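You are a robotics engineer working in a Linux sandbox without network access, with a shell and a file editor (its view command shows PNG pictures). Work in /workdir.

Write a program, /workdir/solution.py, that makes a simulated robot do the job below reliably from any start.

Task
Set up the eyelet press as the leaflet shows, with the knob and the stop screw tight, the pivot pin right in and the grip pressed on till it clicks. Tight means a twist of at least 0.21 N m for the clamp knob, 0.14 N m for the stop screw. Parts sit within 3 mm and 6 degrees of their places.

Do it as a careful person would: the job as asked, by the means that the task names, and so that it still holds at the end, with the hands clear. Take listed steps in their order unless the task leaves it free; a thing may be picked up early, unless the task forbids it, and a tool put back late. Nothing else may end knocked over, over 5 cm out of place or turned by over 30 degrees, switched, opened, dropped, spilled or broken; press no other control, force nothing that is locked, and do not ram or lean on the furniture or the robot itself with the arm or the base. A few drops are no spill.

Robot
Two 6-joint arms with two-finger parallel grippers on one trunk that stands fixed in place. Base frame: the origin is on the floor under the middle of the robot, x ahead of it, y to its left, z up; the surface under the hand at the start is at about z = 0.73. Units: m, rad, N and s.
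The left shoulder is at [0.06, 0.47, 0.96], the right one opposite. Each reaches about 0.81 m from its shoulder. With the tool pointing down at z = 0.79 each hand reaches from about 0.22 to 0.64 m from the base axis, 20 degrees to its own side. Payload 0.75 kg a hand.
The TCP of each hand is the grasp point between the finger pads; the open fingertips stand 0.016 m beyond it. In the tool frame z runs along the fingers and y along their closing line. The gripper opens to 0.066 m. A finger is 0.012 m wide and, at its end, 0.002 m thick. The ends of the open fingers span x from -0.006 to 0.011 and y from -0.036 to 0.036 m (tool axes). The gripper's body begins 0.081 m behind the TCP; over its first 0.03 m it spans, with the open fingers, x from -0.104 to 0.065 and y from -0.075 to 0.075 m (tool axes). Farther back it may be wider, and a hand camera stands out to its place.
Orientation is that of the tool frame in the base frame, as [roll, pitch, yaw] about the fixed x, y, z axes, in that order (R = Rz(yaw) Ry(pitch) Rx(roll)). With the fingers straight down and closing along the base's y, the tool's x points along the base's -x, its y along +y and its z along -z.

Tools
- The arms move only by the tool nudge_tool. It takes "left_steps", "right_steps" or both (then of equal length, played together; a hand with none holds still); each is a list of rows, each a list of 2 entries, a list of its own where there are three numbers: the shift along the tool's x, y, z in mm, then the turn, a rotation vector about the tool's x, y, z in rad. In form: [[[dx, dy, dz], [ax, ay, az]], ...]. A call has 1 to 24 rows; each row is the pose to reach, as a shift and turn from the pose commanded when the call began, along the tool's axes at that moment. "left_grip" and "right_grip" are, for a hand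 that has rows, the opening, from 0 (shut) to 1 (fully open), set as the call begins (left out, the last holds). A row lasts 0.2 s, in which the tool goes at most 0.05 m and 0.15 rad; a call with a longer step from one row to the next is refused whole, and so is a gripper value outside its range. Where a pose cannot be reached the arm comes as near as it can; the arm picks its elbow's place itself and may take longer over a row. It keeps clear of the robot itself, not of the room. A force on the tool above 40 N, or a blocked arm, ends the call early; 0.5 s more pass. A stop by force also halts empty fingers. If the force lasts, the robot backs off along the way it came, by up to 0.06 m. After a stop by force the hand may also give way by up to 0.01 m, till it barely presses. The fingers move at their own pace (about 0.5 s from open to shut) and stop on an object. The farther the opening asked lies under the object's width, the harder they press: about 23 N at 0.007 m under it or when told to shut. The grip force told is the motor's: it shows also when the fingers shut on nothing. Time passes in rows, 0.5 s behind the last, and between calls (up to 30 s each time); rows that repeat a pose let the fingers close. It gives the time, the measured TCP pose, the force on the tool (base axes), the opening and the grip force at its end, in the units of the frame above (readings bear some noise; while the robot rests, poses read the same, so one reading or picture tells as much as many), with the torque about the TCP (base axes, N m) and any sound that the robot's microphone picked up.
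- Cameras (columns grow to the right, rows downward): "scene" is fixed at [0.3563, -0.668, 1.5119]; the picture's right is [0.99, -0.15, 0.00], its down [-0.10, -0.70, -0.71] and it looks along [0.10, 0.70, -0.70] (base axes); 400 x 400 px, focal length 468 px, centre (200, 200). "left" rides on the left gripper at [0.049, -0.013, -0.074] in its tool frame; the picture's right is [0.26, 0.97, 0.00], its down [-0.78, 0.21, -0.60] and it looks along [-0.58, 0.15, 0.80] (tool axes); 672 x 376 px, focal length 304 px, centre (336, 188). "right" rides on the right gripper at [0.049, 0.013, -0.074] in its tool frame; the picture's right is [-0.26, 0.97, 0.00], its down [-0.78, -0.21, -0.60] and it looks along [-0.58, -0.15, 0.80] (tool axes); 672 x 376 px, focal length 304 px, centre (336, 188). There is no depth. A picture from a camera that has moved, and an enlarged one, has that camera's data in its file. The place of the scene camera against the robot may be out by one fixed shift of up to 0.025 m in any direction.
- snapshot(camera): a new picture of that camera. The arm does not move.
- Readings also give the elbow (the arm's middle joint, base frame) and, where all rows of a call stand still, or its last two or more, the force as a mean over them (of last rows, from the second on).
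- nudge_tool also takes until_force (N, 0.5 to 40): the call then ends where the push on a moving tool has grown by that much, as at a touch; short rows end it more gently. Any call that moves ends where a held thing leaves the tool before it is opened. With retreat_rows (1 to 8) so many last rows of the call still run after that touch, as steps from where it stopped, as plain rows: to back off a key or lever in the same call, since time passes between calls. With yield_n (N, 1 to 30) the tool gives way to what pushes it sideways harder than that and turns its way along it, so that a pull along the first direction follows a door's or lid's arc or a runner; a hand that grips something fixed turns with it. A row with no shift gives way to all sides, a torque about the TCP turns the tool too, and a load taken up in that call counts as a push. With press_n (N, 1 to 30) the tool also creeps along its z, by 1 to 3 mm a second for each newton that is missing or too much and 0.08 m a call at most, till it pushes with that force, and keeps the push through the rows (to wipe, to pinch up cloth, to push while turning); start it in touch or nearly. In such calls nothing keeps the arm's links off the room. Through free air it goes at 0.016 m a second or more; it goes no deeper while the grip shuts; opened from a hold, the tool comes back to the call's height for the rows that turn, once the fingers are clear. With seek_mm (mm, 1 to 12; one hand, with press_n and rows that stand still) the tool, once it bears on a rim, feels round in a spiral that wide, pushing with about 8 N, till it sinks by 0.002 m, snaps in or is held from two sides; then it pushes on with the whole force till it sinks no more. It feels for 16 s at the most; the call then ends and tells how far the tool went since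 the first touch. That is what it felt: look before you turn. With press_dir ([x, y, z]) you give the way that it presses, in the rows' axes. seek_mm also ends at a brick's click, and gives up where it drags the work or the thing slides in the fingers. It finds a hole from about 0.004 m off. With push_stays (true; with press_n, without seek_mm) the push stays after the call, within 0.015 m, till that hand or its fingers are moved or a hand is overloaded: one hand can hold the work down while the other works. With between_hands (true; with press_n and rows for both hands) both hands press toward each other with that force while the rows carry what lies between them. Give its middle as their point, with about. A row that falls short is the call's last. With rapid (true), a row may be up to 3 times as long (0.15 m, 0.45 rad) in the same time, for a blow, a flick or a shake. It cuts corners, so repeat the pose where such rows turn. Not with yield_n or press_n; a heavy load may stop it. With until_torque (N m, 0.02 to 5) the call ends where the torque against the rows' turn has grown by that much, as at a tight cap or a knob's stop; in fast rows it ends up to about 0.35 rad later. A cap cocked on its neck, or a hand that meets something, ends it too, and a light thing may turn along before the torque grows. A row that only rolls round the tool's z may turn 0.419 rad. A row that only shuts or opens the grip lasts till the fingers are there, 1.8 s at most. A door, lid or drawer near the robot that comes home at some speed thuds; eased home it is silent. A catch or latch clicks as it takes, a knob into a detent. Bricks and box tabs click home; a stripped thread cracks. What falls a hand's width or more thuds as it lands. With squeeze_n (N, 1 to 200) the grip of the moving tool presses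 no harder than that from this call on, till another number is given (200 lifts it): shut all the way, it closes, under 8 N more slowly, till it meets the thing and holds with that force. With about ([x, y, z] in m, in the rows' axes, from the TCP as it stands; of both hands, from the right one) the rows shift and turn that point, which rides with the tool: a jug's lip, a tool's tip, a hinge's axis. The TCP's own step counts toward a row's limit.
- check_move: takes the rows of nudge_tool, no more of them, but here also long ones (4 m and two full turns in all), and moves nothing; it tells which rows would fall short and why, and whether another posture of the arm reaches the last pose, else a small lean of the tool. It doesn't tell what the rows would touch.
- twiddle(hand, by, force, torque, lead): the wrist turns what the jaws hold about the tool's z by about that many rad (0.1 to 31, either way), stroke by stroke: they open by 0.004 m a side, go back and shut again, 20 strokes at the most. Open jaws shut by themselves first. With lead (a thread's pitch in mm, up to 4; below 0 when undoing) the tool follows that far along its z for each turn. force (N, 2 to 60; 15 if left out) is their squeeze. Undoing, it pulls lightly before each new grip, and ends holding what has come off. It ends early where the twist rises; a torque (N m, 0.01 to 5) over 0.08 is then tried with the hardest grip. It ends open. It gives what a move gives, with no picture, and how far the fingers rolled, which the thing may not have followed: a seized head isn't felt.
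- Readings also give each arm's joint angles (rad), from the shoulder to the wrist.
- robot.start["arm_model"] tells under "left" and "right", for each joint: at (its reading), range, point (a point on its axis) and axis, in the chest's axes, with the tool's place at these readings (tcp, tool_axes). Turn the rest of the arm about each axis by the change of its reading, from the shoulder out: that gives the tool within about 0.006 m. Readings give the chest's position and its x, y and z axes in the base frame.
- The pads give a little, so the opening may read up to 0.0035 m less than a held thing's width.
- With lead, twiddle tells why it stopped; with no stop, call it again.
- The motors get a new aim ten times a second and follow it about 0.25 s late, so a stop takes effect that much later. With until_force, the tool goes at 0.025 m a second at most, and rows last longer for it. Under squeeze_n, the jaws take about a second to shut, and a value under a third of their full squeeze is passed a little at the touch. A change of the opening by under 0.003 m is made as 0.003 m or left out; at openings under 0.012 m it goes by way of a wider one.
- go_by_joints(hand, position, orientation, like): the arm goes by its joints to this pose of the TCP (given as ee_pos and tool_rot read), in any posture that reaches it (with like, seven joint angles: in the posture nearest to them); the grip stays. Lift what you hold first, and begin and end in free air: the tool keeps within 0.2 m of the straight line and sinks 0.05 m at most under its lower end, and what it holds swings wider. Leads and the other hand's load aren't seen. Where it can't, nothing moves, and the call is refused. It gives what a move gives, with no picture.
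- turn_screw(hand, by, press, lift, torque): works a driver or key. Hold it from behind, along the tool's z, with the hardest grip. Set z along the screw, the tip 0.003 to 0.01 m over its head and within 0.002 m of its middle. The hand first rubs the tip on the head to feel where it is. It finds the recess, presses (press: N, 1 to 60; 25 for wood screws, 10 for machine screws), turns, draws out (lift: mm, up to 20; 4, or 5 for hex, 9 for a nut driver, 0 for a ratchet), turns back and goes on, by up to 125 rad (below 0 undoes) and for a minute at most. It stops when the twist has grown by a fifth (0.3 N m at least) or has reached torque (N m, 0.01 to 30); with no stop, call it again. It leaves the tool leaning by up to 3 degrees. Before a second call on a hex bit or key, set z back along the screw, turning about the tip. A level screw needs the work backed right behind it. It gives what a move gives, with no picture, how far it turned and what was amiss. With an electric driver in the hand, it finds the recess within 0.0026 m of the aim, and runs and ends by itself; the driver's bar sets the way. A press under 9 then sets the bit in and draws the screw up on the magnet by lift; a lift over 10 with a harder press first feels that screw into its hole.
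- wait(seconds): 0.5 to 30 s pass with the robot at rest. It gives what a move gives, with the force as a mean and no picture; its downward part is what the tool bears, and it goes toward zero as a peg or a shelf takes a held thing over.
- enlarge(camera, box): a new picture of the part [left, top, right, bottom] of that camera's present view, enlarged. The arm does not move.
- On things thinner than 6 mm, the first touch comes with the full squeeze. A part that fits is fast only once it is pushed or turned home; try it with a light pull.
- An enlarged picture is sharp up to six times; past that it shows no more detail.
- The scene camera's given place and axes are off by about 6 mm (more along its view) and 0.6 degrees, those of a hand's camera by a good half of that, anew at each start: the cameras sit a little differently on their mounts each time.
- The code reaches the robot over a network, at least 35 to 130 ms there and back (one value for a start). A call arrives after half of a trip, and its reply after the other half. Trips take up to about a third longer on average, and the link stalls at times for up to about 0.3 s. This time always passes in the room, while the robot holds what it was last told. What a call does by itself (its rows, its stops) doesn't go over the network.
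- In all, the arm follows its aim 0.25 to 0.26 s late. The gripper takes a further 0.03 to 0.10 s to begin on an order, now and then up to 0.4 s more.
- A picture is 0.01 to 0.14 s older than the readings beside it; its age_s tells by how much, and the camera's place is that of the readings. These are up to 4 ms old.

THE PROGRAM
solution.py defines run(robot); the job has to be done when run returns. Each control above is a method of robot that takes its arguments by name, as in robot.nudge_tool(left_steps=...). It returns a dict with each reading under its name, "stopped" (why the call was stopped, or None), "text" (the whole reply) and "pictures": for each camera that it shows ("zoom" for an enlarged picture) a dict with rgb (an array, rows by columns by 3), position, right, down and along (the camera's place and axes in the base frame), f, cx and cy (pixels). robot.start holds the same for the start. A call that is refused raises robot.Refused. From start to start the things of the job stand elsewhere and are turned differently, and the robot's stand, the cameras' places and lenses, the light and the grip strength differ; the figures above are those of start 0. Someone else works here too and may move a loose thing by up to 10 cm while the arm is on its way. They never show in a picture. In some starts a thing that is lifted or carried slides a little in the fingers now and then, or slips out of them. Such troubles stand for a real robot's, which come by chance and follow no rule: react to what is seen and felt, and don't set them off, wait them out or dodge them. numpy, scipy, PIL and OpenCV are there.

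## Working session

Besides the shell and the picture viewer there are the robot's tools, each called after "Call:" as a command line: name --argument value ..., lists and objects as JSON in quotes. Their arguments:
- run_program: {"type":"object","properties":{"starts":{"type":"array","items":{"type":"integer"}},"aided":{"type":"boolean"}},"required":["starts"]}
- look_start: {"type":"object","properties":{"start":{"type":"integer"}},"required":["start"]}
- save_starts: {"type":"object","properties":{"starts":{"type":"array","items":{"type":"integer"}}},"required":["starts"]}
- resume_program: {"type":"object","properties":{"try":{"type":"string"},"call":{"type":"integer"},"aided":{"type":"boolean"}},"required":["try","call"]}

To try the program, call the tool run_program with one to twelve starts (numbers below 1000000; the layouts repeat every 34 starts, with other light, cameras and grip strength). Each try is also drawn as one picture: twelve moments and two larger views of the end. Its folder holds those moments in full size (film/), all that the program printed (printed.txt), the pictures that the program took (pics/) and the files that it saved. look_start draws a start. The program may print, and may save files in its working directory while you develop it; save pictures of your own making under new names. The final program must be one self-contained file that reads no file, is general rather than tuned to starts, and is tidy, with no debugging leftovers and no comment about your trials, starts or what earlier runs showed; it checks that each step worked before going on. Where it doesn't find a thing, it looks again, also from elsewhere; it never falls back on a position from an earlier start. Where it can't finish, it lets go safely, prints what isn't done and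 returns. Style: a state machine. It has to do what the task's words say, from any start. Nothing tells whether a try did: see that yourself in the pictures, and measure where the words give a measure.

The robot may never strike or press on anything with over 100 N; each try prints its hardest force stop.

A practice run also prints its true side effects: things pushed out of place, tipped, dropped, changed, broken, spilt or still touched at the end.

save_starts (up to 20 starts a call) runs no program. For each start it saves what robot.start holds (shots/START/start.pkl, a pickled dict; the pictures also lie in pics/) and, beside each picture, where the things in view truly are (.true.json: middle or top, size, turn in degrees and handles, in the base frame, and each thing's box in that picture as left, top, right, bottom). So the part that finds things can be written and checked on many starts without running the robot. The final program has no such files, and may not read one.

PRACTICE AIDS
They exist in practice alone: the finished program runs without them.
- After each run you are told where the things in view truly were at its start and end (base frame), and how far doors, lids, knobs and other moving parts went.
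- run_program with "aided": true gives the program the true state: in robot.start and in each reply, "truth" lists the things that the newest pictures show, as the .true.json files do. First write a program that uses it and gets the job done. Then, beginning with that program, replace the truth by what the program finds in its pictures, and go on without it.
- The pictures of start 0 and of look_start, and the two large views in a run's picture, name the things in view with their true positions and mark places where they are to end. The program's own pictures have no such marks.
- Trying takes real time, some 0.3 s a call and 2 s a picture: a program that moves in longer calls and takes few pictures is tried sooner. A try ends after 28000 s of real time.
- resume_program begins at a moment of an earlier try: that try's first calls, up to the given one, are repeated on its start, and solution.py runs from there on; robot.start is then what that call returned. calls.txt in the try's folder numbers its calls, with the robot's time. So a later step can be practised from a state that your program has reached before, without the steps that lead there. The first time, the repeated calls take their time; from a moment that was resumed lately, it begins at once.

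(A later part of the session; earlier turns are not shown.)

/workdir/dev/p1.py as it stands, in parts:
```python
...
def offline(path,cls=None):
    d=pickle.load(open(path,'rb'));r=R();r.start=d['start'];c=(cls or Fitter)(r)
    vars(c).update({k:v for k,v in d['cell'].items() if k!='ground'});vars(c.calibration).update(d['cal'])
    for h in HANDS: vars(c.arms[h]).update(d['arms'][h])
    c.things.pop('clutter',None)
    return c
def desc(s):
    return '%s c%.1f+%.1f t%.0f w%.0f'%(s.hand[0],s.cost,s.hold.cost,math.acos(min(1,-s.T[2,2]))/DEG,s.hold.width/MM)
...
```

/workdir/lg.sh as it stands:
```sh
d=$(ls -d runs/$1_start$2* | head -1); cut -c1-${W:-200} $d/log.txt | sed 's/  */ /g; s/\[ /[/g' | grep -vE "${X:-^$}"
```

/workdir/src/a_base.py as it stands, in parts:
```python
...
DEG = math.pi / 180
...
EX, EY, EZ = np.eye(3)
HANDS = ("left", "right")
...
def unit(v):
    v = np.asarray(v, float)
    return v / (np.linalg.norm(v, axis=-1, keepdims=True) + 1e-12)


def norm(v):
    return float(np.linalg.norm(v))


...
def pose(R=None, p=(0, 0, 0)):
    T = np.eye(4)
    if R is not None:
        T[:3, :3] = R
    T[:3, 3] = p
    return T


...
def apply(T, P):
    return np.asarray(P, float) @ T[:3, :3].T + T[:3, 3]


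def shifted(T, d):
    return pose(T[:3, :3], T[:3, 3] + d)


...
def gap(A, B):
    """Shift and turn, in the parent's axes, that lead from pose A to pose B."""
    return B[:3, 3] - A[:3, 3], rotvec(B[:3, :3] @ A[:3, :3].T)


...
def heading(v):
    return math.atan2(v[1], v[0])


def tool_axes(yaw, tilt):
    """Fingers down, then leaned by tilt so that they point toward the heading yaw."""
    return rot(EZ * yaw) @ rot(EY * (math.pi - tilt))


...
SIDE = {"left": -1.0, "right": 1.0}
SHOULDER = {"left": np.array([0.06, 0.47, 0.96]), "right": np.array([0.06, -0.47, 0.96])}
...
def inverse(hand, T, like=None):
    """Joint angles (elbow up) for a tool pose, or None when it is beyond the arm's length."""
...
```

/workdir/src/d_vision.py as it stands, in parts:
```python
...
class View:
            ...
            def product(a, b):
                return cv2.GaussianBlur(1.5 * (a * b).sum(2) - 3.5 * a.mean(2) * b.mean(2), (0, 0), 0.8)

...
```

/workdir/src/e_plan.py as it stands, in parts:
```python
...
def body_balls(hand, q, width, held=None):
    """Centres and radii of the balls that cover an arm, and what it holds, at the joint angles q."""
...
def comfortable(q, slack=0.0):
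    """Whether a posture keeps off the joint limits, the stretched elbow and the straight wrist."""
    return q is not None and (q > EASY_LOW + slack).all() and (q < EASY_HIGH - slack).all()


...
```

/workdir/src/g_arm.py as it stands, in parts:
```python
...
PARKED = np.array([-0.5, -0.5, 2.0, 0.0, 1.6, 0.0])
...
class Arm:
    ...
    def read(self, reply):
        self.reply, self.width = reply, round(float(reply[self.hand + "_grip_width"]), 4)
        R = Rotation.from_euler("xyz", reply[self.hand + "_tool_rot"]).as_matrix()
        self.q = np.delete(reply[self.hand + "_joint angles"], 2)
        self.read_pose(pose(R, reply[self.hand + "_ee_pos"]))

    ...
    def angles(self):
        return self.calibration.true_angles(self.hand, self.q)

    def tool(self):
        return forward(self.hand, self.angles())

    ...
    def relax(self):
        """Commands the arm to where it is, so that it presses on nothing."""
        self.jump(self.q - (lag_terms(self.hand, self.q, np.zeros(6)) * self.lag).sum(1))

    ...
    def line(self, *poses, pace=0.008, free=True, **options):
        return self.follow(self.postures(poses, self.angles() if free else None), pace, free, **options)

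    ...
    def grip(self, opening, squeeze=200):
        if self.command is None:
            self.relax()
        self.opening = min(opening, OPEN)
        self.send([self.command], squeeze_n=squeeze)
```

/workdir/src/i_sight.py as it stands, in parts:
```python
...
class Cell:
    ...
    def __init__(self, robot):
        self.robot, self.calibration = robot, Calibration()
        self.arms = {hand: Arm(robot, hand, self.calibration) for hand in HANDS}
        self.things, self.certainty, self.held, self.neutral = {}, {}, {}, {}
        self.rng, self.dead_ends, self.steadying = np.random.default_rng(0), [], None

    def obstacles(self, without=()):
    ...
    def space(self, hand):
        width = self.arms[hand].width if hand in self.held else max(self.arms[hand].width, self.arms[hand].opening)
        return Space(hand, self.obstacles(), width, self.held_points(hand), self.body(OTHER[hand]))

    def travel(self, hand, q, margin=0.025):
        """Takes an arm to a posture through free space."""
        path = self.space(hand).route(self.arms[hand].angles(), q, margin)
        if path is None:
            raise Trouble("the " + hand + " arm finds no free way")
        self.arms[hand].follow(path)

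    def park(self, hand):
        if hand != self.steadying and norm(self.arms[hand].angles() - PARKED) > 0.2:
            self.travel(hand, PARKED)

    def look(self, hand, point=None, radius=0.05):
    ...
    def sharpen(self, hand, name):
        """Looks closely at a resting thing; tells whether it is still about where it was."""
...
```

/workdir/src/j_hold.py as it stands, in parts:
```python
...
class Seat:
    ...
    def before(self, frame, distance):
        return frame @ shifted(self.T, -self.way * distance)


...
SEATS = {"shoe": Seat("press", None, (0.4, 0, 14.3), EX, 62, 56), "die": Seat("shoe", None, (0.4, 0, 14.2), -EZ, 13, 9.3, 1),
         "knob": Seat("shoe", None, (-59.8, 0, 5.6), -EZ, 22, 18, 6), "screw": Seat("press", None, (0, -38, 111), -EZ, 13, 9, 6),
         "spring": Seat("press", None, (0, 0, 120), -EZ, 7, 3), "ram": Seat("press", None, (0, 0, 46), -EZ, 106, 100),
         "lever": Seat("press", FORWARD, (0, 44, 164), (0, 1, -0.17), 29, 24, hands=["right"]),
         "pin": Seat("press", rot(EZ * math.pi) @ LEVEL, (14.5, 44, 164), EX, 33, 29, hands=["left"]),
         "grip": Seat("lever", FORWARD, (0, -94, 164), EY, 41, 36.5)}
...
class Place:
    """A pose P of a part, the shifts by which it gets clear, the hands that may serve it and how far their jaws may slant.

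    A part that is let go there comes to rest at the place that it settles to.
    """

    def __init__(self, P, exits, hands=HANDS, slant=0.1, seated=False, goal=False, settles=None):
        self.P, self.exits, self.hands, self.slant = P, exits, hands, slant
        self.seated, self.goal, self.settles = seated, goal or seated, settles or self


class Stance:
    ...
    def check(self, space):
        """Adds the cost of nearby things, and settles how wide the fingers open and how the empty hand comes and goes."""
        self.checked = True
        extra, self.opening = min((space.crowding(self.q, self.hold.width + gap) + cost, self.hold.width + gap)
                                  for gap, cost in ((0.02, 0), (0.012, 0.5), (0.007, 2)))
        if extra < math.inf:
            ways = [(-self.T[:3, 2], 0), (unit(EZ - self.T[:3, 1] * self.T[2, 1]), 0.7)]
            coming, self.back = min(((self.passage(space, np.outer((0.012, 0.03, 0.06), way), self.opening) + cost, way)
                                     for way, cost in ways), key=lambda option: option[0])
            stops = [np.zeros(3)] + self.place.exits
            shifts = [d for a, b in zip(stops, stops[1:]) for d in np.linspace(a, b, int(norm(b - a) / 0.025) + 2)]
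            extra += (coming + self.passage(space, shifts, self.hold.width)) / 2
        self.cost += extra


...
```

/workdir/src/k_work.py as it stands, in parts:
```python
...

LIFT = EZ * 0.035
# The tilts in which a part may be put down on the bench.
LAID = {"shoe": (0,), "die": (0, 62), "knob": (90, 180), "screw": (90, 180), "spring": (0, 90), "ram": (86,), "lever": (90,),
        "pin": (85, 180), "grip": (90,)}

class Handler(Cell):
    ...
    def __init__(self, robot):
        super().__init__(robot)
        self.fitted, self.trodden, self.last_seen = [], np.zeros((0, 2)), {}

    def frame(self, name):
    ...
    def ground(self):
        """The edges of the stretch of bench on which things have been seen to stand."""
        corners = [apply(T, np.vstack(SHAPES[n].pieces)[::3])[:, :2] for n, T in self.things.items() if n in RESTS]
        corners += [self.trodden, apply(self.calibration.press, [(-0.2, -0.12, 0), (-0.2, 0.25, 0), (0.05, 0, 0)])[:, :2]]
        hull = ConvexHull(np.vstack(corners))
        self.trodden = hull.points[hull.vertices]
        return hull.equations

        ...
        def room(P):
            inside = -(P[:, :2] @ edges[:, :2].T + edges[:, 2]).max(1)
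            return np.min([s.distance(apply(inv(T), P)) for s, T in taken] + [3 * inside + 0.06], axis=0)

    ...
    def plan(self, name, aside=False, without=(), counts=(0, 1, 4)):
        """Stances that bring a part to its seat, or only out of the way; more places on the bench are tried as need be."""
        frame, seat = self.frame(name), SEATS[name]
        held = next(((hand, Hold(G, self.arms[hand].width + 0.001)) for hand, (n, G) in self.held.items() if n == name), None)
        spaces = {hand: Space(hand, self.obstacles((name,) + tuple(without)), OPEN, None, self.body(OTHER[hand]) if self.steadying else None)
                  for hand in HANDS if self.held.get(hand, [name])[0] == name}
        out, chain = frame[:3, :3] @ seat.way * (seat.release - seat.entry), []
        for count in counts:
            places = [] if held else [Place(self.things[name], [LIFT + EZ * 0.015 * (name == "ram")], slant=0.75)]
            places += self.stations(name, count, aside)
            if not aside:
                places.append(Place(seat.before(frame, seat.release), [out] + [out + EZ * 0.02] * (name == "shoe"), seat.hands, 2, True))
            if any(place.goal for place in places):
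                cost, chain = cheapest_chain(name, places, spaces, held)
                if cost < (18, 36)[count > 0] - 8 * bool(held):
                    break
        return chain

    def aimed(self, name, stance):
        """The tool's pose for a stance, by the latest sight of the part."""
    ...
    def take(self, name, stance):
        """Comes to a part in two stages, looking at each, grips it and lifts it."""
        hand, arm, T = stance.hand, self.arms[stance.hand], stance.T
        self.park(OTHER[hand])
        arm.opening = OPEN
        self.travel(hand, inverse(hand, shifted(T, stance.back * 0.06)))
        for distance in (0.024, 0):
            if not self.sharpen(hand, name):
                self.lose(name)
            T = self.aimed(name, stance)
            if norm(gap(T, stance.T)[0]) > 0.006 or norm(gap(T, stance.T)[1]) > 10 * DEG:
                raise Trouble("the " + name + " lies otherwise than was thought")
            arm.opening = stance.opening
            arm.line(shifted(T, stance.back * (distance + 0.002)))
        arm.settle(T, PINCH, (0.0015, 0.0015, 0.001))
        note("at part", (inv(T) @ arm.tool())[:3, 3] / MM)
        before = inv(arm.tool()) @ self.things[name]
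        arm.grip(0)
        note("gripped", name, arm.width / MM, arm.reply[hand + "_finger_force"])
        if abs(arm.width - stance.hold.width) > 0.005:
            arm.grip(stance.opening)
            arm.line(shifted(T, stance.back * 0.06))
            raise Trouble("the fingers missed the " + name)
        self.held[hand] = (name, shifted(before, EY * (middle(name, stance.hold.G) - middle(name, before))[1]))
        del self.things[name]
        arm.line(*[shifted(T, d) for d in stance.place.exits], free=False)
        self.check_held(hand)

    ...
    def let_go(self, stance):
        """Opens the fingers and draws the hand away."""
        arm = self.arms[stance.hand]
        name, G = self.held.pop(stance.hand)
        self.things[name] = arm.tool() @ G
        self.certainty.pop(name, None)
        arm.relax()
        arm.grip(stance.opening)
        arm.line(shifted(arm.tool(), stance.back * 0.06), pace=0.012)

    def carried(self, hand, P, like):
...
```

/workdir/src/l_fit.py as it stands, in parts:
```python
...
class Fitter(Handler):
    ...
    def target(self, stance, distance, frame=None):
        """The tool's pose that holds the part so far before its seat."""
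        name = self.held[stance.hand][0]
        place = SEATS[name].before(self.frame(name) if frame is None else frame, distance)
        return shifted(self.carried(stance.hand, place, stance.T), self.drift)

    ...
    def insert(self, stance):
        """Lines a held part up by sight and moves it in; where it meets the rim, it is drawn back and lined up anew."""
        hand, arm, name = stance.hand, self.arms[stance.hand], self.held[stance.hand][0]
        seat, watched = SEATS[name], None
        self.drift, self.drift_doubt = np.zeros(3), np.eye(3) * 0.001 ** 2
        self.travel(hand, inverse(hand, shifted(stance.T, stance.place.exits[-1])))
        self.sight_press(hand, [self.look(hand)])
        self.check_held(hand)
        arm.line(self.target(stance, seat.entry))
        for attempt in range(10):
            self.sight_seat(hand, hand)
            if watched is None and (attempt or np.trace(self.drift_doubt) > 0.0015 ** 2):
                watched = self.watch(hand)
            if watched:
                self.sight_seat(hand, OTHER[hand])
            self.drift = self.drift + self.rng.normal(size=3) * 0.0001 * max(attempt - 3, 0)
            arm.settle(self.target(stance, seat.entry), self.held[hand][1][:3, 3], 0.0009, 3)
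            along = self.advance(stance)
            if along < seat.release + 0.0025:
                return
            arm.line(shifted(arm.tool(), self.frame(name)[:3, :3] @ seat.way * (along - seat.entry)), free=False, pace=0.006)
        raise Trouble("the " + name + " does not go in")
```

```bash
cd /workdir && cat dev/hooks.py dev/t7.py dev/x8.py; echo ------; tail -n 16 dev/t8.py; echo -----; cat dev/p1.py dev/util.py dev/mont.py
```

```text
# ---- dev hooks
import os,time,pickle,traceback
np.set_printoptions(precision=2,suppress=True,linewidth=170)
class DEV: calls=0;t0=time.time();n=0;log=open('log.txt','w',buffering=1);truth={};simt=0;rt=0
def note(*a):
    print('[%d]'%DEV.calls,*[('%.3g'%v if abs(v)<100 else '%.1f'%v) if isinstance(v,(float,np.floating)) else v for v in a],file=DEV.log)
def show(tag,view,items=(),others=(),on=True):
    if not on: return
    im=(255*(view.rgb/255.)**(1/1.5)).astype(np.uint8)
    cols=[(255,255,0),(0,255,0),(255,0,255),(0,255,255),(255,0,0),(255,255,255)]
    for k,(shape,T) in enumerate(items):
        for u,v in np.rint(view.project(apply(T,shape.P[view.samples(shape,T,others,3000)]))[0]).astype(int): im[v,u]=cols[k%6]
    os.makedirs('dbg',exist_ok=True);DEV.n+=1;cv2.imwrite('dbg/%04d_%03d_%s.jpg'%(DEV.calls,DEV.n,tag),im[...,::-1],[1,92])
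class Spy:
    def __init__(s,r): s.__dict__['r']=r
    def __getattr__(s,k):
        a=getattr(s.r,k)
        if k in('start','Refused'): return a
        def f(**kw):
            DEV.calls+=1;t=time.time();r=a(**kw);DEV.rt+=time.time()-t
            for t in r.get('truth') or []: DEV.truth[t['name']]=t
            if r.get('stopped'): note('STOPPED',k,r['stopped'])
            if k not in('snapshot','enlarge'):
                ex=[l for l in r['text'].split('\n') if not l.startswith(('time_s','left_','right_','chest','left joints','right joints','stops so far','stopped in'))]
                if ex: note('TEXT',ex)
            return r
        return f
def dump(cell,tag,extra=None):
    r=cell.robot;cell.robot=None
    for a in cell.arms.values(): a.robot=None
    d=dict(cell={k:v for k,v in vars(cell).items() if k not in('arms','calibration','robot')},cal=vars(cell.calibration),arms={h:{k:v for k,v in vars(a).items() if k not in('robot','calibration','reply')} for h,a in cell.arms.items()},extra=extra if not isinstance(extra,Stance) else dict(vars(extra),hold=vars(extra.hold)),calls=DEV.calls,start=r.start)
    pickle.dump(d,open('state_%s.pkl'%tag,'wb'));note('DUMP',tag,'real',round(time.time()-DEV.t0),'robot',round(DEV.rt))
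    cell.robot=r
    for a in cell.arms.values(): a.robot=r
def restore(robot,cls,path):
    d=pickle.load(open(path,'rb'));robot.r.start=d['start'];cell=cls(robot)
    vars(cell).update(d['cell']);vars(cell.calibration).update(d['cal'])
    for h in HANDS: vars(cell.arms[h]).update(d['arms'][h])
    DEV.calls=d['calls'];return cell,d['extra']
TN={'die':'eyelet die','knob':'clamp knob','screw':'stop screw','spring':'return spring','ram':'press ram','pin':'pivot pin','grip':'lever grip','lever':'press lever','shoe':'die shoe','rack':'tooling rack','rest':'lever rest'}
def start_no(): return int(os.getcwd().split('start')[1].split('_')[0])
def tr(c,n):
    t=DEV.truth.get(TN[n])
    if t: note('TRUE',n,apply(inv(c.calibration.press),t['centre'])/MM,'yaw',t['yaw'],'tilt',t['tilt'],{k:v for k,v in t.items() if k not in('name','centre','size','yaw','tilt','box')})
def ft(c,h,tag=''):
    r=c.arms[h].reply;R=c.calibration.press[:3,:3];a=c.arms[h]
    note('FT',tag,h,'F',np.array(r[h+'_ft_force'])@R,'M',np.array(r[h+'_torque'])@R,'pinch',apply(inv(c.calibration.press)@a.tool(),PINCH)/MM,'dq',np.round((a.q-a.aim)/MM),'w',a.width/MM)
def where(c,h):
    n,G=c.held[h];X=inv(c.calibration.press)@c.arms[h].tool()@G
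    note('HELD',n,'at',X[:3,3]/MM,'z',X[:3,2]/DEG,'x',X[:3,0]/DEG if n in('shoe','lever') else '')
TN={'die':'eyelet die','knob':'clamp knob','screw':'stop screw','spring':'return spring','ram':'press ram','pin':'pivot pin','grip':'lever grip','lever':'press lever','shoe':'die shoe','rack':'tooling rack','rest':'lever rest'}
def run(robot):
    robot=Spy(robot);c=Cell(robot)
    for h in HANDS:
        c.park(OTHER[h]);c.find_press(h);c.things={'clutter':pose(None,MIDDLE),'backdrop':c.calibration.press};c.calibrate(h)
    dump(c,'cal',DEV.truth)
    P=c.calibration.press
    miss=c.survey(['rest'],apply(P,(-.05,-.25,0)),.15)+c.survey(['rack'],apply(P,(-.05,.28,0)),.15)+c.survey(['shoe','spring','screw','knob','die'],apply(P,(-.05,.2,0)),.2)
    note('MISSING',miss)
    for n,T in c.things.items():
        if n in TN and TN[n] in DEV.truth: note('ERR',n,(middle(n,T)-DEV.truth[TN[n]]['centre'])/MM,math.acos(np.clip(T[2,2],-1,1))/DEG,DEV.truth[TN[n]]['tilt'])
    dump(c,'sur',DEV.truth)
def fetch(c,n):
    for _ in range(8):
        s=c.plan(n)[0];note('PLAN',n,s.hand,s.place.seated,s.cost,'tilt',math.acos(min(1,-s.T[2,2]))/DEG)
        try:
            if not c.held: c.take(n,s)
            elif not s.place.seated: c.put(s)
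            else: return s
        except Trouble as e: note('TROUBLE',e)
def pic(c,h,n,tag='pic'):
    v=c.look(h,middle(n,c.calibration.press@SEATS[n].T),SHAPES[n].radius+.02);show(tag,v);tr(c,n)
def strokes(c,n,z,N,pitch,lim,first=0,step=1):
    P=c.calibration.press@SEATS[n].T
    sw=best_sweep(n,P,{h:Space(h,c.obstacles([n]),OPEN) for h in HANDS});h=sw[0].hand;arm=c.arms[h];w=sw[0].hold.width
    note('SWEEP',len(sw),sw[0].T[2,2]);sw=sw[::step]
    c.park(OTHER[h]);arm.opening=w+.012;up=EZ*z
    c.travel(h,inverse(h,shifted(sw[0].T,up-sw[0].T[:3,2]*.04)));c.sight_press(h,[c.look(h)]);arm.line(shifted(sw[0].T,up));arm.settle(shifted(sw[0].T,up),PINCH,.001);k=0
    for i in range(N):
        arm.opening=0
        r=arm.follow([inverse(h,shifted(s.T,up)) for s in sw[1:]],pace=1,free=False,push=-EZ*1,squeeze_n=20,until_torque=lim)
        if r: ft(c,h,str(i));k+=1
        arm.opening=w+.012;up=EZ*max(0,up[2]-step*(len(sw)-1)*NOTCH/360*MM*pitch*(not r))
        m=int(np.argmin([norm(s.q-arm.angles()) for s in sw]))
        arm.follow([inverse(h,shifted(s.T,up)) for s in sw[max(m-1,0)::-1]],pace=1)
        if i>=first or r or i<2: v=c.look(h,apply(P,(0,0,.02)),.035);show('turn',v);t=DEV.truth[TN[n]];note(i,'yaw',t['yaw'],t['tilt'],t['foot_top_z'],arm.reply['time_s'])
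        if k>=3: break
    arm.line(shifted(arm.tool(),-arm.tool()[:3,2]*.05))
------
        if k>=3: break
    arm.line(shifted(arm.tool(),-arm.tool()[:3,2]*.05))
def run(robot):
    robot=Spy(robot);c,_=restore(robot,Fitter,'/workdir/runs/024_start17/state_ram.pkl');DEV.calls=377
    try:
      pic(c,'left','ram')
      for n in('lever','pin','grip'):
        s=fetch(c,n);h=s.hand;c.insert(s);pic(c,h,n);arm=c.arms[h]
        if n=='grip':
            dump(c,'gripheld',s)
            for F in(4,8,12,16,20,25):
                arm.line(c.target(s,0),free=False,push=c.frame(n)[:3,1]*F);ft(c,h,str(F));note(c.misfit(h)[0]/MM);pic(c,h,n)
        c.let_go(s);pic(c,h,n);c.fitted.append(n);c.things[n]=c.calibration.press@SEATS[n].T
        dump(c,n)
    except Exception: note(traceback.format_exc())
    dump(c,'end')
-----
from util import *
def note(*a): pass
class R: pass
def offline(path,cls=None):
    d=pickle.load(open(path,'rb'));r=R();r.start=d['start'];c=(cls or Fitter)(r)
    vars(c).update({k:v for k,v in d['cell'].items() if k!='ground'});vars(c.calibration).update(d['cal'])
    for h in HANDS: vars(c.arms[h]).update(d['arms'][h])
    c.things.pop('clutter',None)
    return c
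def desc(s):
    return '%s c%.1f+%.1f t%.0f w%.0f'%(s.hand[0],s.cost,s.hold.cost,math.acos(min(1,-s.T[2,2]))/DEG,s.hold.width/MM)
if __name__=='__main__':
  for path in sys.argv[1:]:
    c=offline(path+'/state_sur.pkl');print(path[-12:],c.calibration.press[:2,3],round(heading(c.calibration.press[:3,0])/DEG))
    for n in 'shoe die knob screw spring ram pin lever grip'.split():
        t=time.time();ch=c.plan(n)
        if len(ch)!=2 or max(s.cost+s.hold.cost for s in ch)>float(os.environ.get('C',0)): print('  ',n,'%.0fs'%(time.time()-t),' | '.join(desc(s) for s in ch))
        c.things[n]=c.calibration.press@SEATS[n].T;c.fitted.append(n)
import os;os.environ["OMP_NUM_THREADS"]=os.environ["OPENBLAS_NUM_THREADS"]="1"
import pickle,sys,glob,os,time,numpy as np,cv2
sys.path.insert(0,'/workdir/dev')
from mont import mont
for _f in sorted(glob.glob('/workdir/src/*.py')): exec(compile(open(_f).read(),_f,'exec'))
np.set_printoptions(precision=2,suppress=True,linewidth=170)
def reading(r,h):
    return pose(Rotation.from_euler('xyz',r[h+'_tool_rot']).as_matrix(), r[h+'_ee_pos'])
def campose(p): return pose(Rotation.from_matrix(np.c_[p['right'],p['down'],p['along']]).as_matrix(),p['position'])
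def ortho(p,T,o,a,b,ra,rb,s=4,gam=1.5,grid=10):
    A,B=np.meshgrid(np.arange(ra[0],ra[1],np.sign(ra[1]-ra[0])/s),np.arange(rb[0],rb[1],np.sign(rb[1]-rb[0])/s))
    c=apply(T,(np.array(o)+A[...,None]*a+B[...,None]*b)*MM)
    im=cv2.remap(p['rgb'],(p['cx']-.5+p['f']*c[...,0]/c[...,2]).astype('f'),(p['cy']-.5+p['f']*c[...,1]/c[...,2]).astype('f'),cv2.INTER_CUBIC)
    im=(255*(im/255.)**(1/gam)).astype(np.uint8)
    for u in range(-300,300,grid):
        for v in range(-300,300,grid):
            q=(int((u-ra[0])*s*np.sign(ra[1]-ra[0])),int((v-rb[0])*s*np.sign(rb[1]-rb[0])))
            cv2.circle(im,q,1,(255,255,0),-1)
            if v==0: cv2.putText(im,str(u),(q[0]-8,10),0,.3,(255,0,0))
            if u==0: cv2.putText(im,str(v),(0,q[1]+3),0,.3,(255,0,0))
    return im
def draw(view,items,scale=1,gam=1.4,others=(),most=3000):
    im=(255*(view.rgb/255.)**(1/gam)).astype(np.uint8)
    im=cv2.resize(im,None,fx=scale,fy=scale,interpolation=cv2.INTER_CUBIC)
    cols=[(255,255,0),(0,255,0),(255,0,255),(0,255,255),(255,0,0),(255,255,255)]
    for k,(shape,T) in enumerate(items):
        i=view.samples(shape,T,others,most)
        uv=(view.project(apply(T,shape.P[i]))[0]+.5)*scale-.5
        for u,v in np.rint(uv).astype(int): im[v,u]=cols[k%6]
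    return im
def vortho(view,T,*a,**k):
    return ortho(dict(rgb=view.rgb,f=view.f,cx=view.centre[0]+.5,cy=view.centre[1]+.5),inv(view.T)@T,*a,**k)
import sys
from PIL import Image
import numpy as np
def mont(files,out,cols=3,scale=1.0,gain=1.0):
    ims=[Image.open(f).convert('RGB') if isinstance(f,str) else Image.fromarray(f) for f in files]
    w=int(max(i.width for i in ims)*scale);h=int(max(i.height for i in ims)*scale)
    rows=(len(ims)+cols-1)//cols
    W=Image.new('RGB',(w*cols,h*rows))
    for k,i in enumerate(ims):
        i=i.resize((int(i.width*scale),int(i.height*scale)),Image.LANCZOS)
        if gain!=1: i=Image.fromarray((255*(np.asarray(i)/255.)**(1/gain)).astype(np.uint8))
        W.paste(i,(k%cols*w,k//cols*h))
    W.save(out)
if __name__=='__main__':
    out,cols,scale,gain=sys.argv[1],int(sys.argv[2]),float(sys.argv[3]),float(sys.argv[4])
    mont(sys.argv[5:],out,cols,scale,gain)
```

```bash
cd /workdir && ls; ls pics | head -30; ls runs | tail -20; ls runs/025_start17; ls shots/17 shots/17/pics; cat shots/17/pics/*scene*.true.json | head -c 2500
```

```text
__pycache__
dev
lg.sh
mk.sh
pics
runs
shots
solution.py
src
start0
sur.sh
all.png
m.png
m2.png
013_start16
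013_start17
013_start4
013_start6
013_start9
014_start0
014_start17
014_start2
014_start9
015_start17
016_start17
017_start17
018_start17
019_start17
020_start17
021_start17
022_start17
023_start17
024_start17
025_start17
calls.txt
dbg
film
film.png
log.txt
pics
printed.txt
solution.py
state_end.pkl
state_lever.pkl
shots/17:
pics
start.pkl

shots/17/pics:
000_left.json
000_left.png
000_left.true.json
000_right.json
000_right.png
000_right.true.json
000_scene.json
000_scene.png
000_scene.true.json
{"time_s": 0.0, "things": [{"name": "die shoe", "centre": [0.242, 0.116, 0.735], "size": [0.03, 0.106, 0.01], "yaw": 52.0, "tilt": 0, "foot_top_z": [0.73, 0.74], "box": [165, 284, 200, 299]}, {"name": "eyelet die", "centre": [0.419, 0.479, 0.742], "size": [0.022, 0.022, 0.024], "yaw": -79.0, "tilt": 0, "foot_top_z": [0.73, 0.753], "box": [134, 186, 142, 195]}, {"name": "return spring", "centre": [0.24, 0.051, 0.743], "size": [0.021, 0.022, 0.026], "yaw": -115.0, "tilt": 0, "foot_top_z": [0.73, 0.756], "box": [188, 299, 200, 314]}, {"name": "press ram", "centre": [0.329, 0.451, 0.797], "size": [0.026, 0.026, 0.11], "yaw": -72.0, "tilt": 0, "foot_top_z": [0.742, 0.852], "box": [106, 167, 117, 198]}, {"name": "press lever", "centre": [0.452, -0.078, 0.762], "size": [0.016, 0.012, 0.183], "yaw": 134.0, "tilt": 90, "foot_top_z": [0.754, 0.77], "box": [284, 255, 354, 313]}, {"name": "pivot pin", "centre": [0.39, -0.009, 0.755], "size": [0.018, 0.018, 0.047], "yaw": -101.0, "tilt": 90, "foot_top_z": [0.746, 0.764], "box": [258, 277, 279, 291]}, {"name": "clamp knob", "centre": [0.426, 0.317, 0.744], "size": [0.028, 0.028, 0.039], "yaw": 51.0, "tilt": 90, "foot_top_z": [0.73, 0.758], "box": [173, 208, 184, 222]}, {"name": "stop screw", "centre": [0.291, 0.256, 0.741], "size": [0.022, 0.022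, 0.033], "yaw": 36.0, "tilt": 90, "foot_top_z": [0.73, 0.752], "box": [143, 243, 154, 256]}, {"name": "lever grip", "centre": [0.374, -0.113, 0.759], "size": [0.022, 0.022, 0.064], "yaw": -101.0, "tilt": 89, "foot_top_z": [0.748, 0.771], "box": [292, 298, 323, 328]}, {"name": "lever rest", "centre": [0.411, -0.075, 0.742], "size": [0.21, 0.13, 0.025], "yaw": -101.0, "tilt": 0, "foot_top_z": [0.73, 0.755], "box": [243, 262, 367, 354]}, {"name": "tooling rack", "centre": [0.279, 0.405, 0.752], "size": [0.108, 0.19, 0.044], "yaw": -72.0, "tilt": 0, "foot_top_z": [0.73, 0.774], "box": [85, 194, 149, 244]}, {"name": "eyelet press leaflet", "centre": [0.663, 0.163, 0.863], "size": [0.42, 0.193, 0.265], "yaw": -87.0, "tilt": 0, "foot_top_z": [0.73, 0.995], "box": [204, 85, 396, 260]}]}
```

View /workdir/start0/pics/000_scene.png

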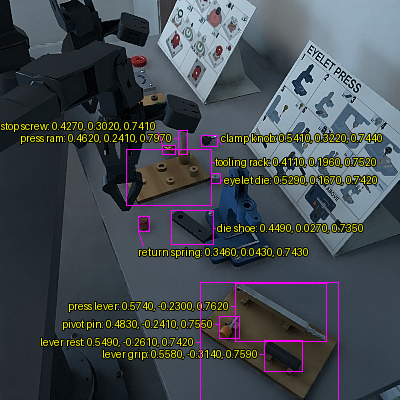

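```bash
cd /workdir && cat dev/p2.py dev/p4.py dev/p5.py; X="inspect|near" W=170 bash lg.sh 025 | tail -40
```

```text
from p1 import *
import collections
def why(c,n,places,hands=HANDS):
    names={id(v):k for k,v in SHAPES.items()}
    for h in hands:
        sp=Space(h,c.obstacles((n,)),OPEN);cnt=collections.Counter()
        for pl in places:
          for H in holds(n):
            for A in alike(n,pl.P):
                T=A@inv(H.G)
                if T[2,2]>(.2 if pl.seated else -.3) or abs(T[2,1])>pl.slant: continue
                s=Stance(h,H,T,pl);w=round(H.width/MM)
                if s.q is None: cnt[w,'far']+=1;continue
                if s.cost==math.inf: cnt[w,'q3' if s.q[2]<.5 else 'q5' if abs(s.q[4])<.25 else 'lim%d'%np.argmax(np.maximum(EASY_LOW-s.q,s.q-EASY_HIGH))]+=1;continue
                if sp.crowding(s.q,H.width+.007)==math.inf:
                    B,r=body_balls(h,s.q,H.width+.007);g={'bench':(B[:,2]-r).min()-BENCH_Z,'stand':(off_stand(B)-r).min()-.005}
                    for sh,back,_ in sp.obstacles: g[names[id(sh)]]=(sh.distance(apply(back,B))-r).min()
                    cnt[w,min(g,key=g.get)]+=1;continue
                s.check(sp);cnt[w,'ok' if s.cost<math.inf else 'passage']+=1
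        print('     ',n,h,dict(cnt))
from p1 import *
for n in SEATS:
    print(n,len(holds(n)),sum(h.cost>5 for h in holds(n)), sorted({round(math.atan2(h.G[0,2],-h.G[2,2])/DEG) for h in holds(n) if h.cost<4}))
from p2 import *
c=offline(sys.argv[1]+'/state_sur.pkl');n='lever'
c.ground()
for m in 'shoe die knob screw spring ram pin'.split(): c.things[m]=c.calibration.press@SEATS[m].T;c.fitted.append(m)
B=inv(c.calibration.press)
print(collections.Counter(tuple(np.round(apply(B,middle(n,P))[:2]/MM)) for P in c.stations(n,1,True)))
print(apply(B,np.c_[c.trodden,0*c.trodden[:,0]])[:,:2].round(2).tolist(),[apply(B,c.things[k][:3,3]) for k in BOARDS])
ch=c.plan(n,'tipped',['right']);print([desc(s) for s in ch])
P=ch[-1].T@ch[-1].hold.G;c.things[n]=laid(n,rot(swing(P[:3,1],EZ*np.sign(P[2,1])))@P[:3,:3],middle(n,P));print(B@c.things[n])
why(c,n,[Place(c.things[n],[EZ*.035],slant=.75)])
[378] TRUE ram [-1.55 -2.47 100.53] yaw -142.0 tilt 0 {'foot_top_z': [0.776, 0.886]}
[378] PLAN lever right False 0.332 tilt 30
[383] record lever 0.937 [454.13 -75.07 761.36] [-0.18 -0.98 -0. ] -11.2
[385] record lever 0.932 [454.67 -75.56 760.76] [-0.18 -0.98 -0. ] -10.3
[391] at part [-0.6 1.91 -0.08]
[392] gripped lever 11.8 33
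[394] PLAN lever right True 1.15 tilt 29.2
[396] press right 0.778 115 [-0.35 -0.28 0.19]
[399] drift [0.01 -0.04 0.1 ] off [-0.16 -0.28 -1.66]
[403] step 19.5 20.8 [-1.26 -0.15 -0.86]
[404] step 12.3 16.5 [0.68 -0.47 -2.75]
[406] drift [-0.14 -0.16 -0.16] off [-0.04 0.26 1.54]
[410] press left 0.66 607 [0.64 -0.26 -0.08]
[410] drift [0.21 1.68 -0.64] off [-0.38 0.29 1.7 ]
[414] step 19.5 21 [-0.37 -0.07 -0.38]
[415] step 12.3 13 [0.37 -0.14 -0.83]
[416] step 5.17 5.89 [0.08 -0.05 -0.29]
[417] step -2 -1.37 [-0.06 0.09 0.55]
[418] TRUE lever [-1.84 -43.3 163.51] yaw 73 tilt 91 {'foot_top_z': [0.884, 0.903]}
[421] TEXT ['heard: thud']
[422] TRUE lever [175.11 -37.28 5.51] yaw 3 tilt 90 {'foot_top_z': [0.73, 0.742]}
[422] DUMP lever real 297 robot 69
[422] Traceback (most recent call last):
 File "solution.py", line 2110, in run
 s=fetch(c,n);h=s.hand;c.insert(s);pic(c,h,n);arm=c.arms[h]
 File "solution.py", line 2081, in fetch
 s=c.plan(n)[0];note('PLAN',n,s.hand,s.seated,s.cost,'tilt',math.acos(-s.T[2,2])/DEG)
 ~~~~~~~~~^^^
IndexError: list index out of range

[422] DUMP end real 298 robot 69
```

```bash
cd /workdir && python - <<'EOF'
import re
def sub(f,a,b,n=1):
    s=open(f).read(); assert s.count(a)>=1,(f,a); open(f,'w').write(s.replace(a,b) if n==0 else s.replace(a,b,n))
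# Place.rival
sub('src/j_hold.py','''    A part that is let go there comes to rest at the place that it settles to.
    """

    def __init__(self, P, exits, hands=HANDS, slant=0.1, seated=False, goal=False, settles=None):
        self.P, self.exits, self.hands, self.slant = P, exits, hands, slant
''','''    A part that is let go there comes to rest at the place that it settles to. The rival is where the other arm will be.
    """

    def __init__(self, P, exits, hands=HANDS, slant=0.1, seated=False, goal=False, settles=None, rival=None):
        self.P, self.exits, self.hands, self.slant, self.rival = P, exits, hands, slant, rival
''')
sub('src/j_hold.py','''        self.checked = True
''','''        self.checked, space = True, copy.copy(space)
        space.rival = space.rival or self.place.rival
''')
# way out + waiting
sub('src/i_sight.py','''        self.rng, self.dead_ends, self.steadying = np.random.default_rng(0), [], None
''','''        self.rng, self.dead_ends, self.steadying, self.way_out = np.random.default_rng(0), [], None, {}
''')
sub('src/i_sight.py','''    def travel(self, hand, q, margin=0.025):
        """Takes an arm to a posture through free space."""
''','''    def withdraw(self, hand):
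        """Goes what is left of the straight way out of a tight spot, with the fingers open unless they carry a part."""
        if hand in self.way_out:
            arm, (T, shift, opening) = self.arms[hand], self.way_out.pop(hand)
            if hand not in self.held and arm.told < opening:
                arm.relax()
                arm.grip(opening)
            left = norm(shift) - gap(T, arm.tool())[0] @ unit(shift)
            if left > 0.004:
                arm.line(shifted(arm.tool(), unit(shift) * left), pace=0.01, free=False)

    def travel(self, hand, q, margin=0.025):
        """Takes an arm to a posture through free space."""
        self.withdraw(hand)
''')
sub('src/i_sight.py','''    def park(self, hand):
        if hand != self.steadying and norm(self.arms[hand].angles() - PARKED) > 0.2:
            self.travel(hand, PARKED)
''','''    def waiting(self, hand):
        """A posture out of the other arm's way; a hand that carries something stays low over the bench."""
        for z, x in itertools.product((0.08, 0.12, 0.18) * (hand in self.held), (-0.08, -0.02, -0.14)):
            spot = apply(self.calibration.press, (x, -0.27 * SIDE[hand], z))
            q = inverse(hand, pose(tool_axes(heading(spot - SHOULDER[hand]), 0.15), spot))
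            if comfortable(q) and self.space(hand).room(q) > 0.025:
                return q
        return PARKED

    def park(self, hand):
        if hand != self.steadying and norm(self.arms[hand].angles() - self.waiting(hand)) > 0.2:
            self.travel(hand, self.waiting(hand))
''')
sub('src/k_work.py','''        self.fitted, self.trodden, self.last_seen = [], np.zeros((0, 2)), {}
''','''        self.fitted, self.trodden, self.last_seen, self.booked = [], np.zeros((0, 2)), {}, {}

    def holder(self, name):
        return next((hand for hand, (held, _) in self.held.items() if held == name), None)
''')
sub('src/k_work.py','''                places.append(Place(seat.before(frame, seat.release), [out] + [out + EZ * 0.02] * (name == "shoe"), seat.hands, 2, True))
''','''                places.append(Place(seat.before(frame, seat.release), [out] + [out + EZ * 0.02] * (name == "shoe"), seat.hands,
                                    slant=2, seated=True, rival=self.booked.get(MATES.get(name))))
''')
sub('src/k_work.py','''                    break
        return chain
''','''                    break
        if chain and name in MATES and not aside:
            last = chain[-1]
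            self.booked[name] = body_balls(last.hand, last.q, last.opening)
        return chain
''')
sub('src/k_work.py','''LIFT = EZ * 0.035
''','''LIFT = EZ * 0.035
# The lever stays in its place only once the pin is in, so the two hands fit them together.
MATES = {"lever": "pin", "pin": "lever"}
''')
sub('src/k_work.py','''        for distance in (0.024, 0):
            if not self.sharpen(hand, name):''','''        self.way_out[hand] = (T, stance.back * 0.06, stance.opening)
        for distance in (0.024, 0):
            if not self.sharpen(hand, name):''')
sub('src/k_work.py','''            arm.grip(stance.opening)
            arm.line(shifted(T, stance.back * 0.06))
            raise''','''            raise''')
sub('src/k_work.py','''        del self.things[name]
        arm.line(*[shifted(T, d) for d in stance.place.exits], free=False)
''','''        del self.things[name], self.way_out[hand]
        arm.line(*[shifted(T, d) for d in stance.place.exits], free=False)
''')
sub('src/k_work.py','''        arm.relax()
        arm.grip(stance.opening)
        arm.line(shifted(arm.tool(), stance.back * 0.06), pace=0.012)
''','''        self.way_out[stance.hand] = (arm.tool(), stance.back * 0.06, stance.opening)
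        self.withdraw(stance.hand)
''')
sub('src/l_fit.py','''        arm.line(self.target(stance, seat.entry))
        for attempt''','''        arm.line(self.target(stance, seat.entry))
        self.way_out[hand] = (stance.T, stance.place.exits[0], stance.opening)
        for attempt''')
EOF
cat > dev/p6.py <<'EOF'
from p1 import *
for path in sys.argv[1:]:
    c=offline(path+'/state_sur.pkl');c.ground();print(path[-12:],c.calibration.press[:2,3],round(heading(c.calibration.press[:3,0])/DEG))
    for n in 'shoe die knob screw spring ram'.split(): c.things[n]=c.calibration.press@SEATS[n].T;c.fitted.append(n)
    for n in ('lever','pin','lever'):
        t=time.time();ch=c.plan(n);print('  ',n,'%.0fs'%(time.time()-t),' | '.join(desc(s) for s in ch))
    if len(c.booked)==2:
        a,b=c.booked.values();print('   gap',(cdist(a[0],b[0])-a[1][:,None]-b[1]).min())
EOF
cd dev && python p6.py ../runs/014_start{0,2,9,17} ../runs/013_start{4,6,16}
```

```text
s/014_start0 [ 0.55 -0.04] 14
   lever 1s r c0.2+1.3 t0 w12 | r c1.1+1.3 t0 w12 | r c3.4+1.8 t50 w12 | r c1.0+1.8 t50 w12
   pin 3s r c1.0+1.0 t0 w18 | r c1.3+1.0 t5 w18 | l c1.6+0.9 t15 w18 | l c1.5+0.9 t36 w18
   lever 1s r c0.2+1.3 t0 w12 | r c1.1+1.3 t0 w12 | r c3.4+1.8 t50 w12 | r c1.0+1.8 t50 w12
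   gap 0.05222443297140312
s/014_start2 [ 0.58 -0.03] 11
   lever 4s r c0.1+1.3 t0 w12 | r c8.8+1.3 t52 w12 | r c2.8+2.3 t10 w15 | r c5.6+2.3 t90 w15
   pin 2s r c1.3+0.9 t10 w18 | r c1.2+0.9 t5 w18 | l c1.2+0.9 t5 w18 | l c2.5+0.9 t31 w18
   lever 5s r c0.1+1.3 t0 w12 | r c8.8+1.3 t52 w12 | r c2.8+2.3 t10 w15 | r c5.6+2.3 t90 w15
   gap 0.026735420705291557
s/014_start9 [ 0.39 -0.06] 1
   lever 0s r c0.2+0.0 t0 w12 | r c0.1+0.0 t0 w12
   pin 4s r c1.4+0.9 t10 w18 | r c1.9+0.9 t5 w18 | l c1.5+2.4 t5 w18 | l c3.0+2.4 t75 w18
   lever 0s r c0.2+0.0 t0 w12 | r c0.1+0.0 t0 w12
   gap 0.04509710440934507
/014_start17 [0.38 0.12] 12
   lever 0s r c0.3+0.2 t30 w12 | r c0.6+0.2 t30 w12
   pin 1s l c3.9+2.4 t20 w18 | l c0.7+2.4 t25 w18
   lever 0s r c0.3+0.2 t30 w12 | r c0.7+0.2 t30 w12
   gap 0.027954193461602925
s/013_start4 [0.51 0.02] -8
   lever 0s r c0.5+0.2 t30 w12 | r c0.3+0.2 t30 w12
   pin 4s r c1.1+1.0 t0 w18 | r c1.4+1.0 t5 w18 | l c1.6+0.9 t15 w18 | l c1.5+0.9 t36 w18
   lever 0s r c0.5+0.2 t30 w12 | r c0.3+0.2 t30 w12
   gap 0.03842833194433384
s/013_start6 [ 0.52 -0.08] -4
   lever 0s r c0.3+0.1 t20 w12 | r c0.2+0.1 t20 w12
   pin 3s r c1.1+1.0 t0 w18 | r c1.3+1.0 t5 w18 | l c1.6+0.9 t15 w18 | l c1.7+0.9 t48 w18
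   lever 0s r c0.3+0.1 t20 w12 | r c0.2+0.1 t20 w12
   gap 0.04096672989764527
/013_start16 [0.4 0.1] 6
   lever 0s r c0.5+0.2 t30 w12 | r c0.4+0.2 t30 w12
   pin 5s r c1.1+1.0 t0 w18 | r c1.4+1.0 t5 w18 | l c1.8+0.9 t15 w18 | l c1.8+0.9 t25 w18
   lever 0s r c0.5+0.2 t30 w12 | r c0.6+0.2 t30 w12
   gap 0.025373324719021692
```

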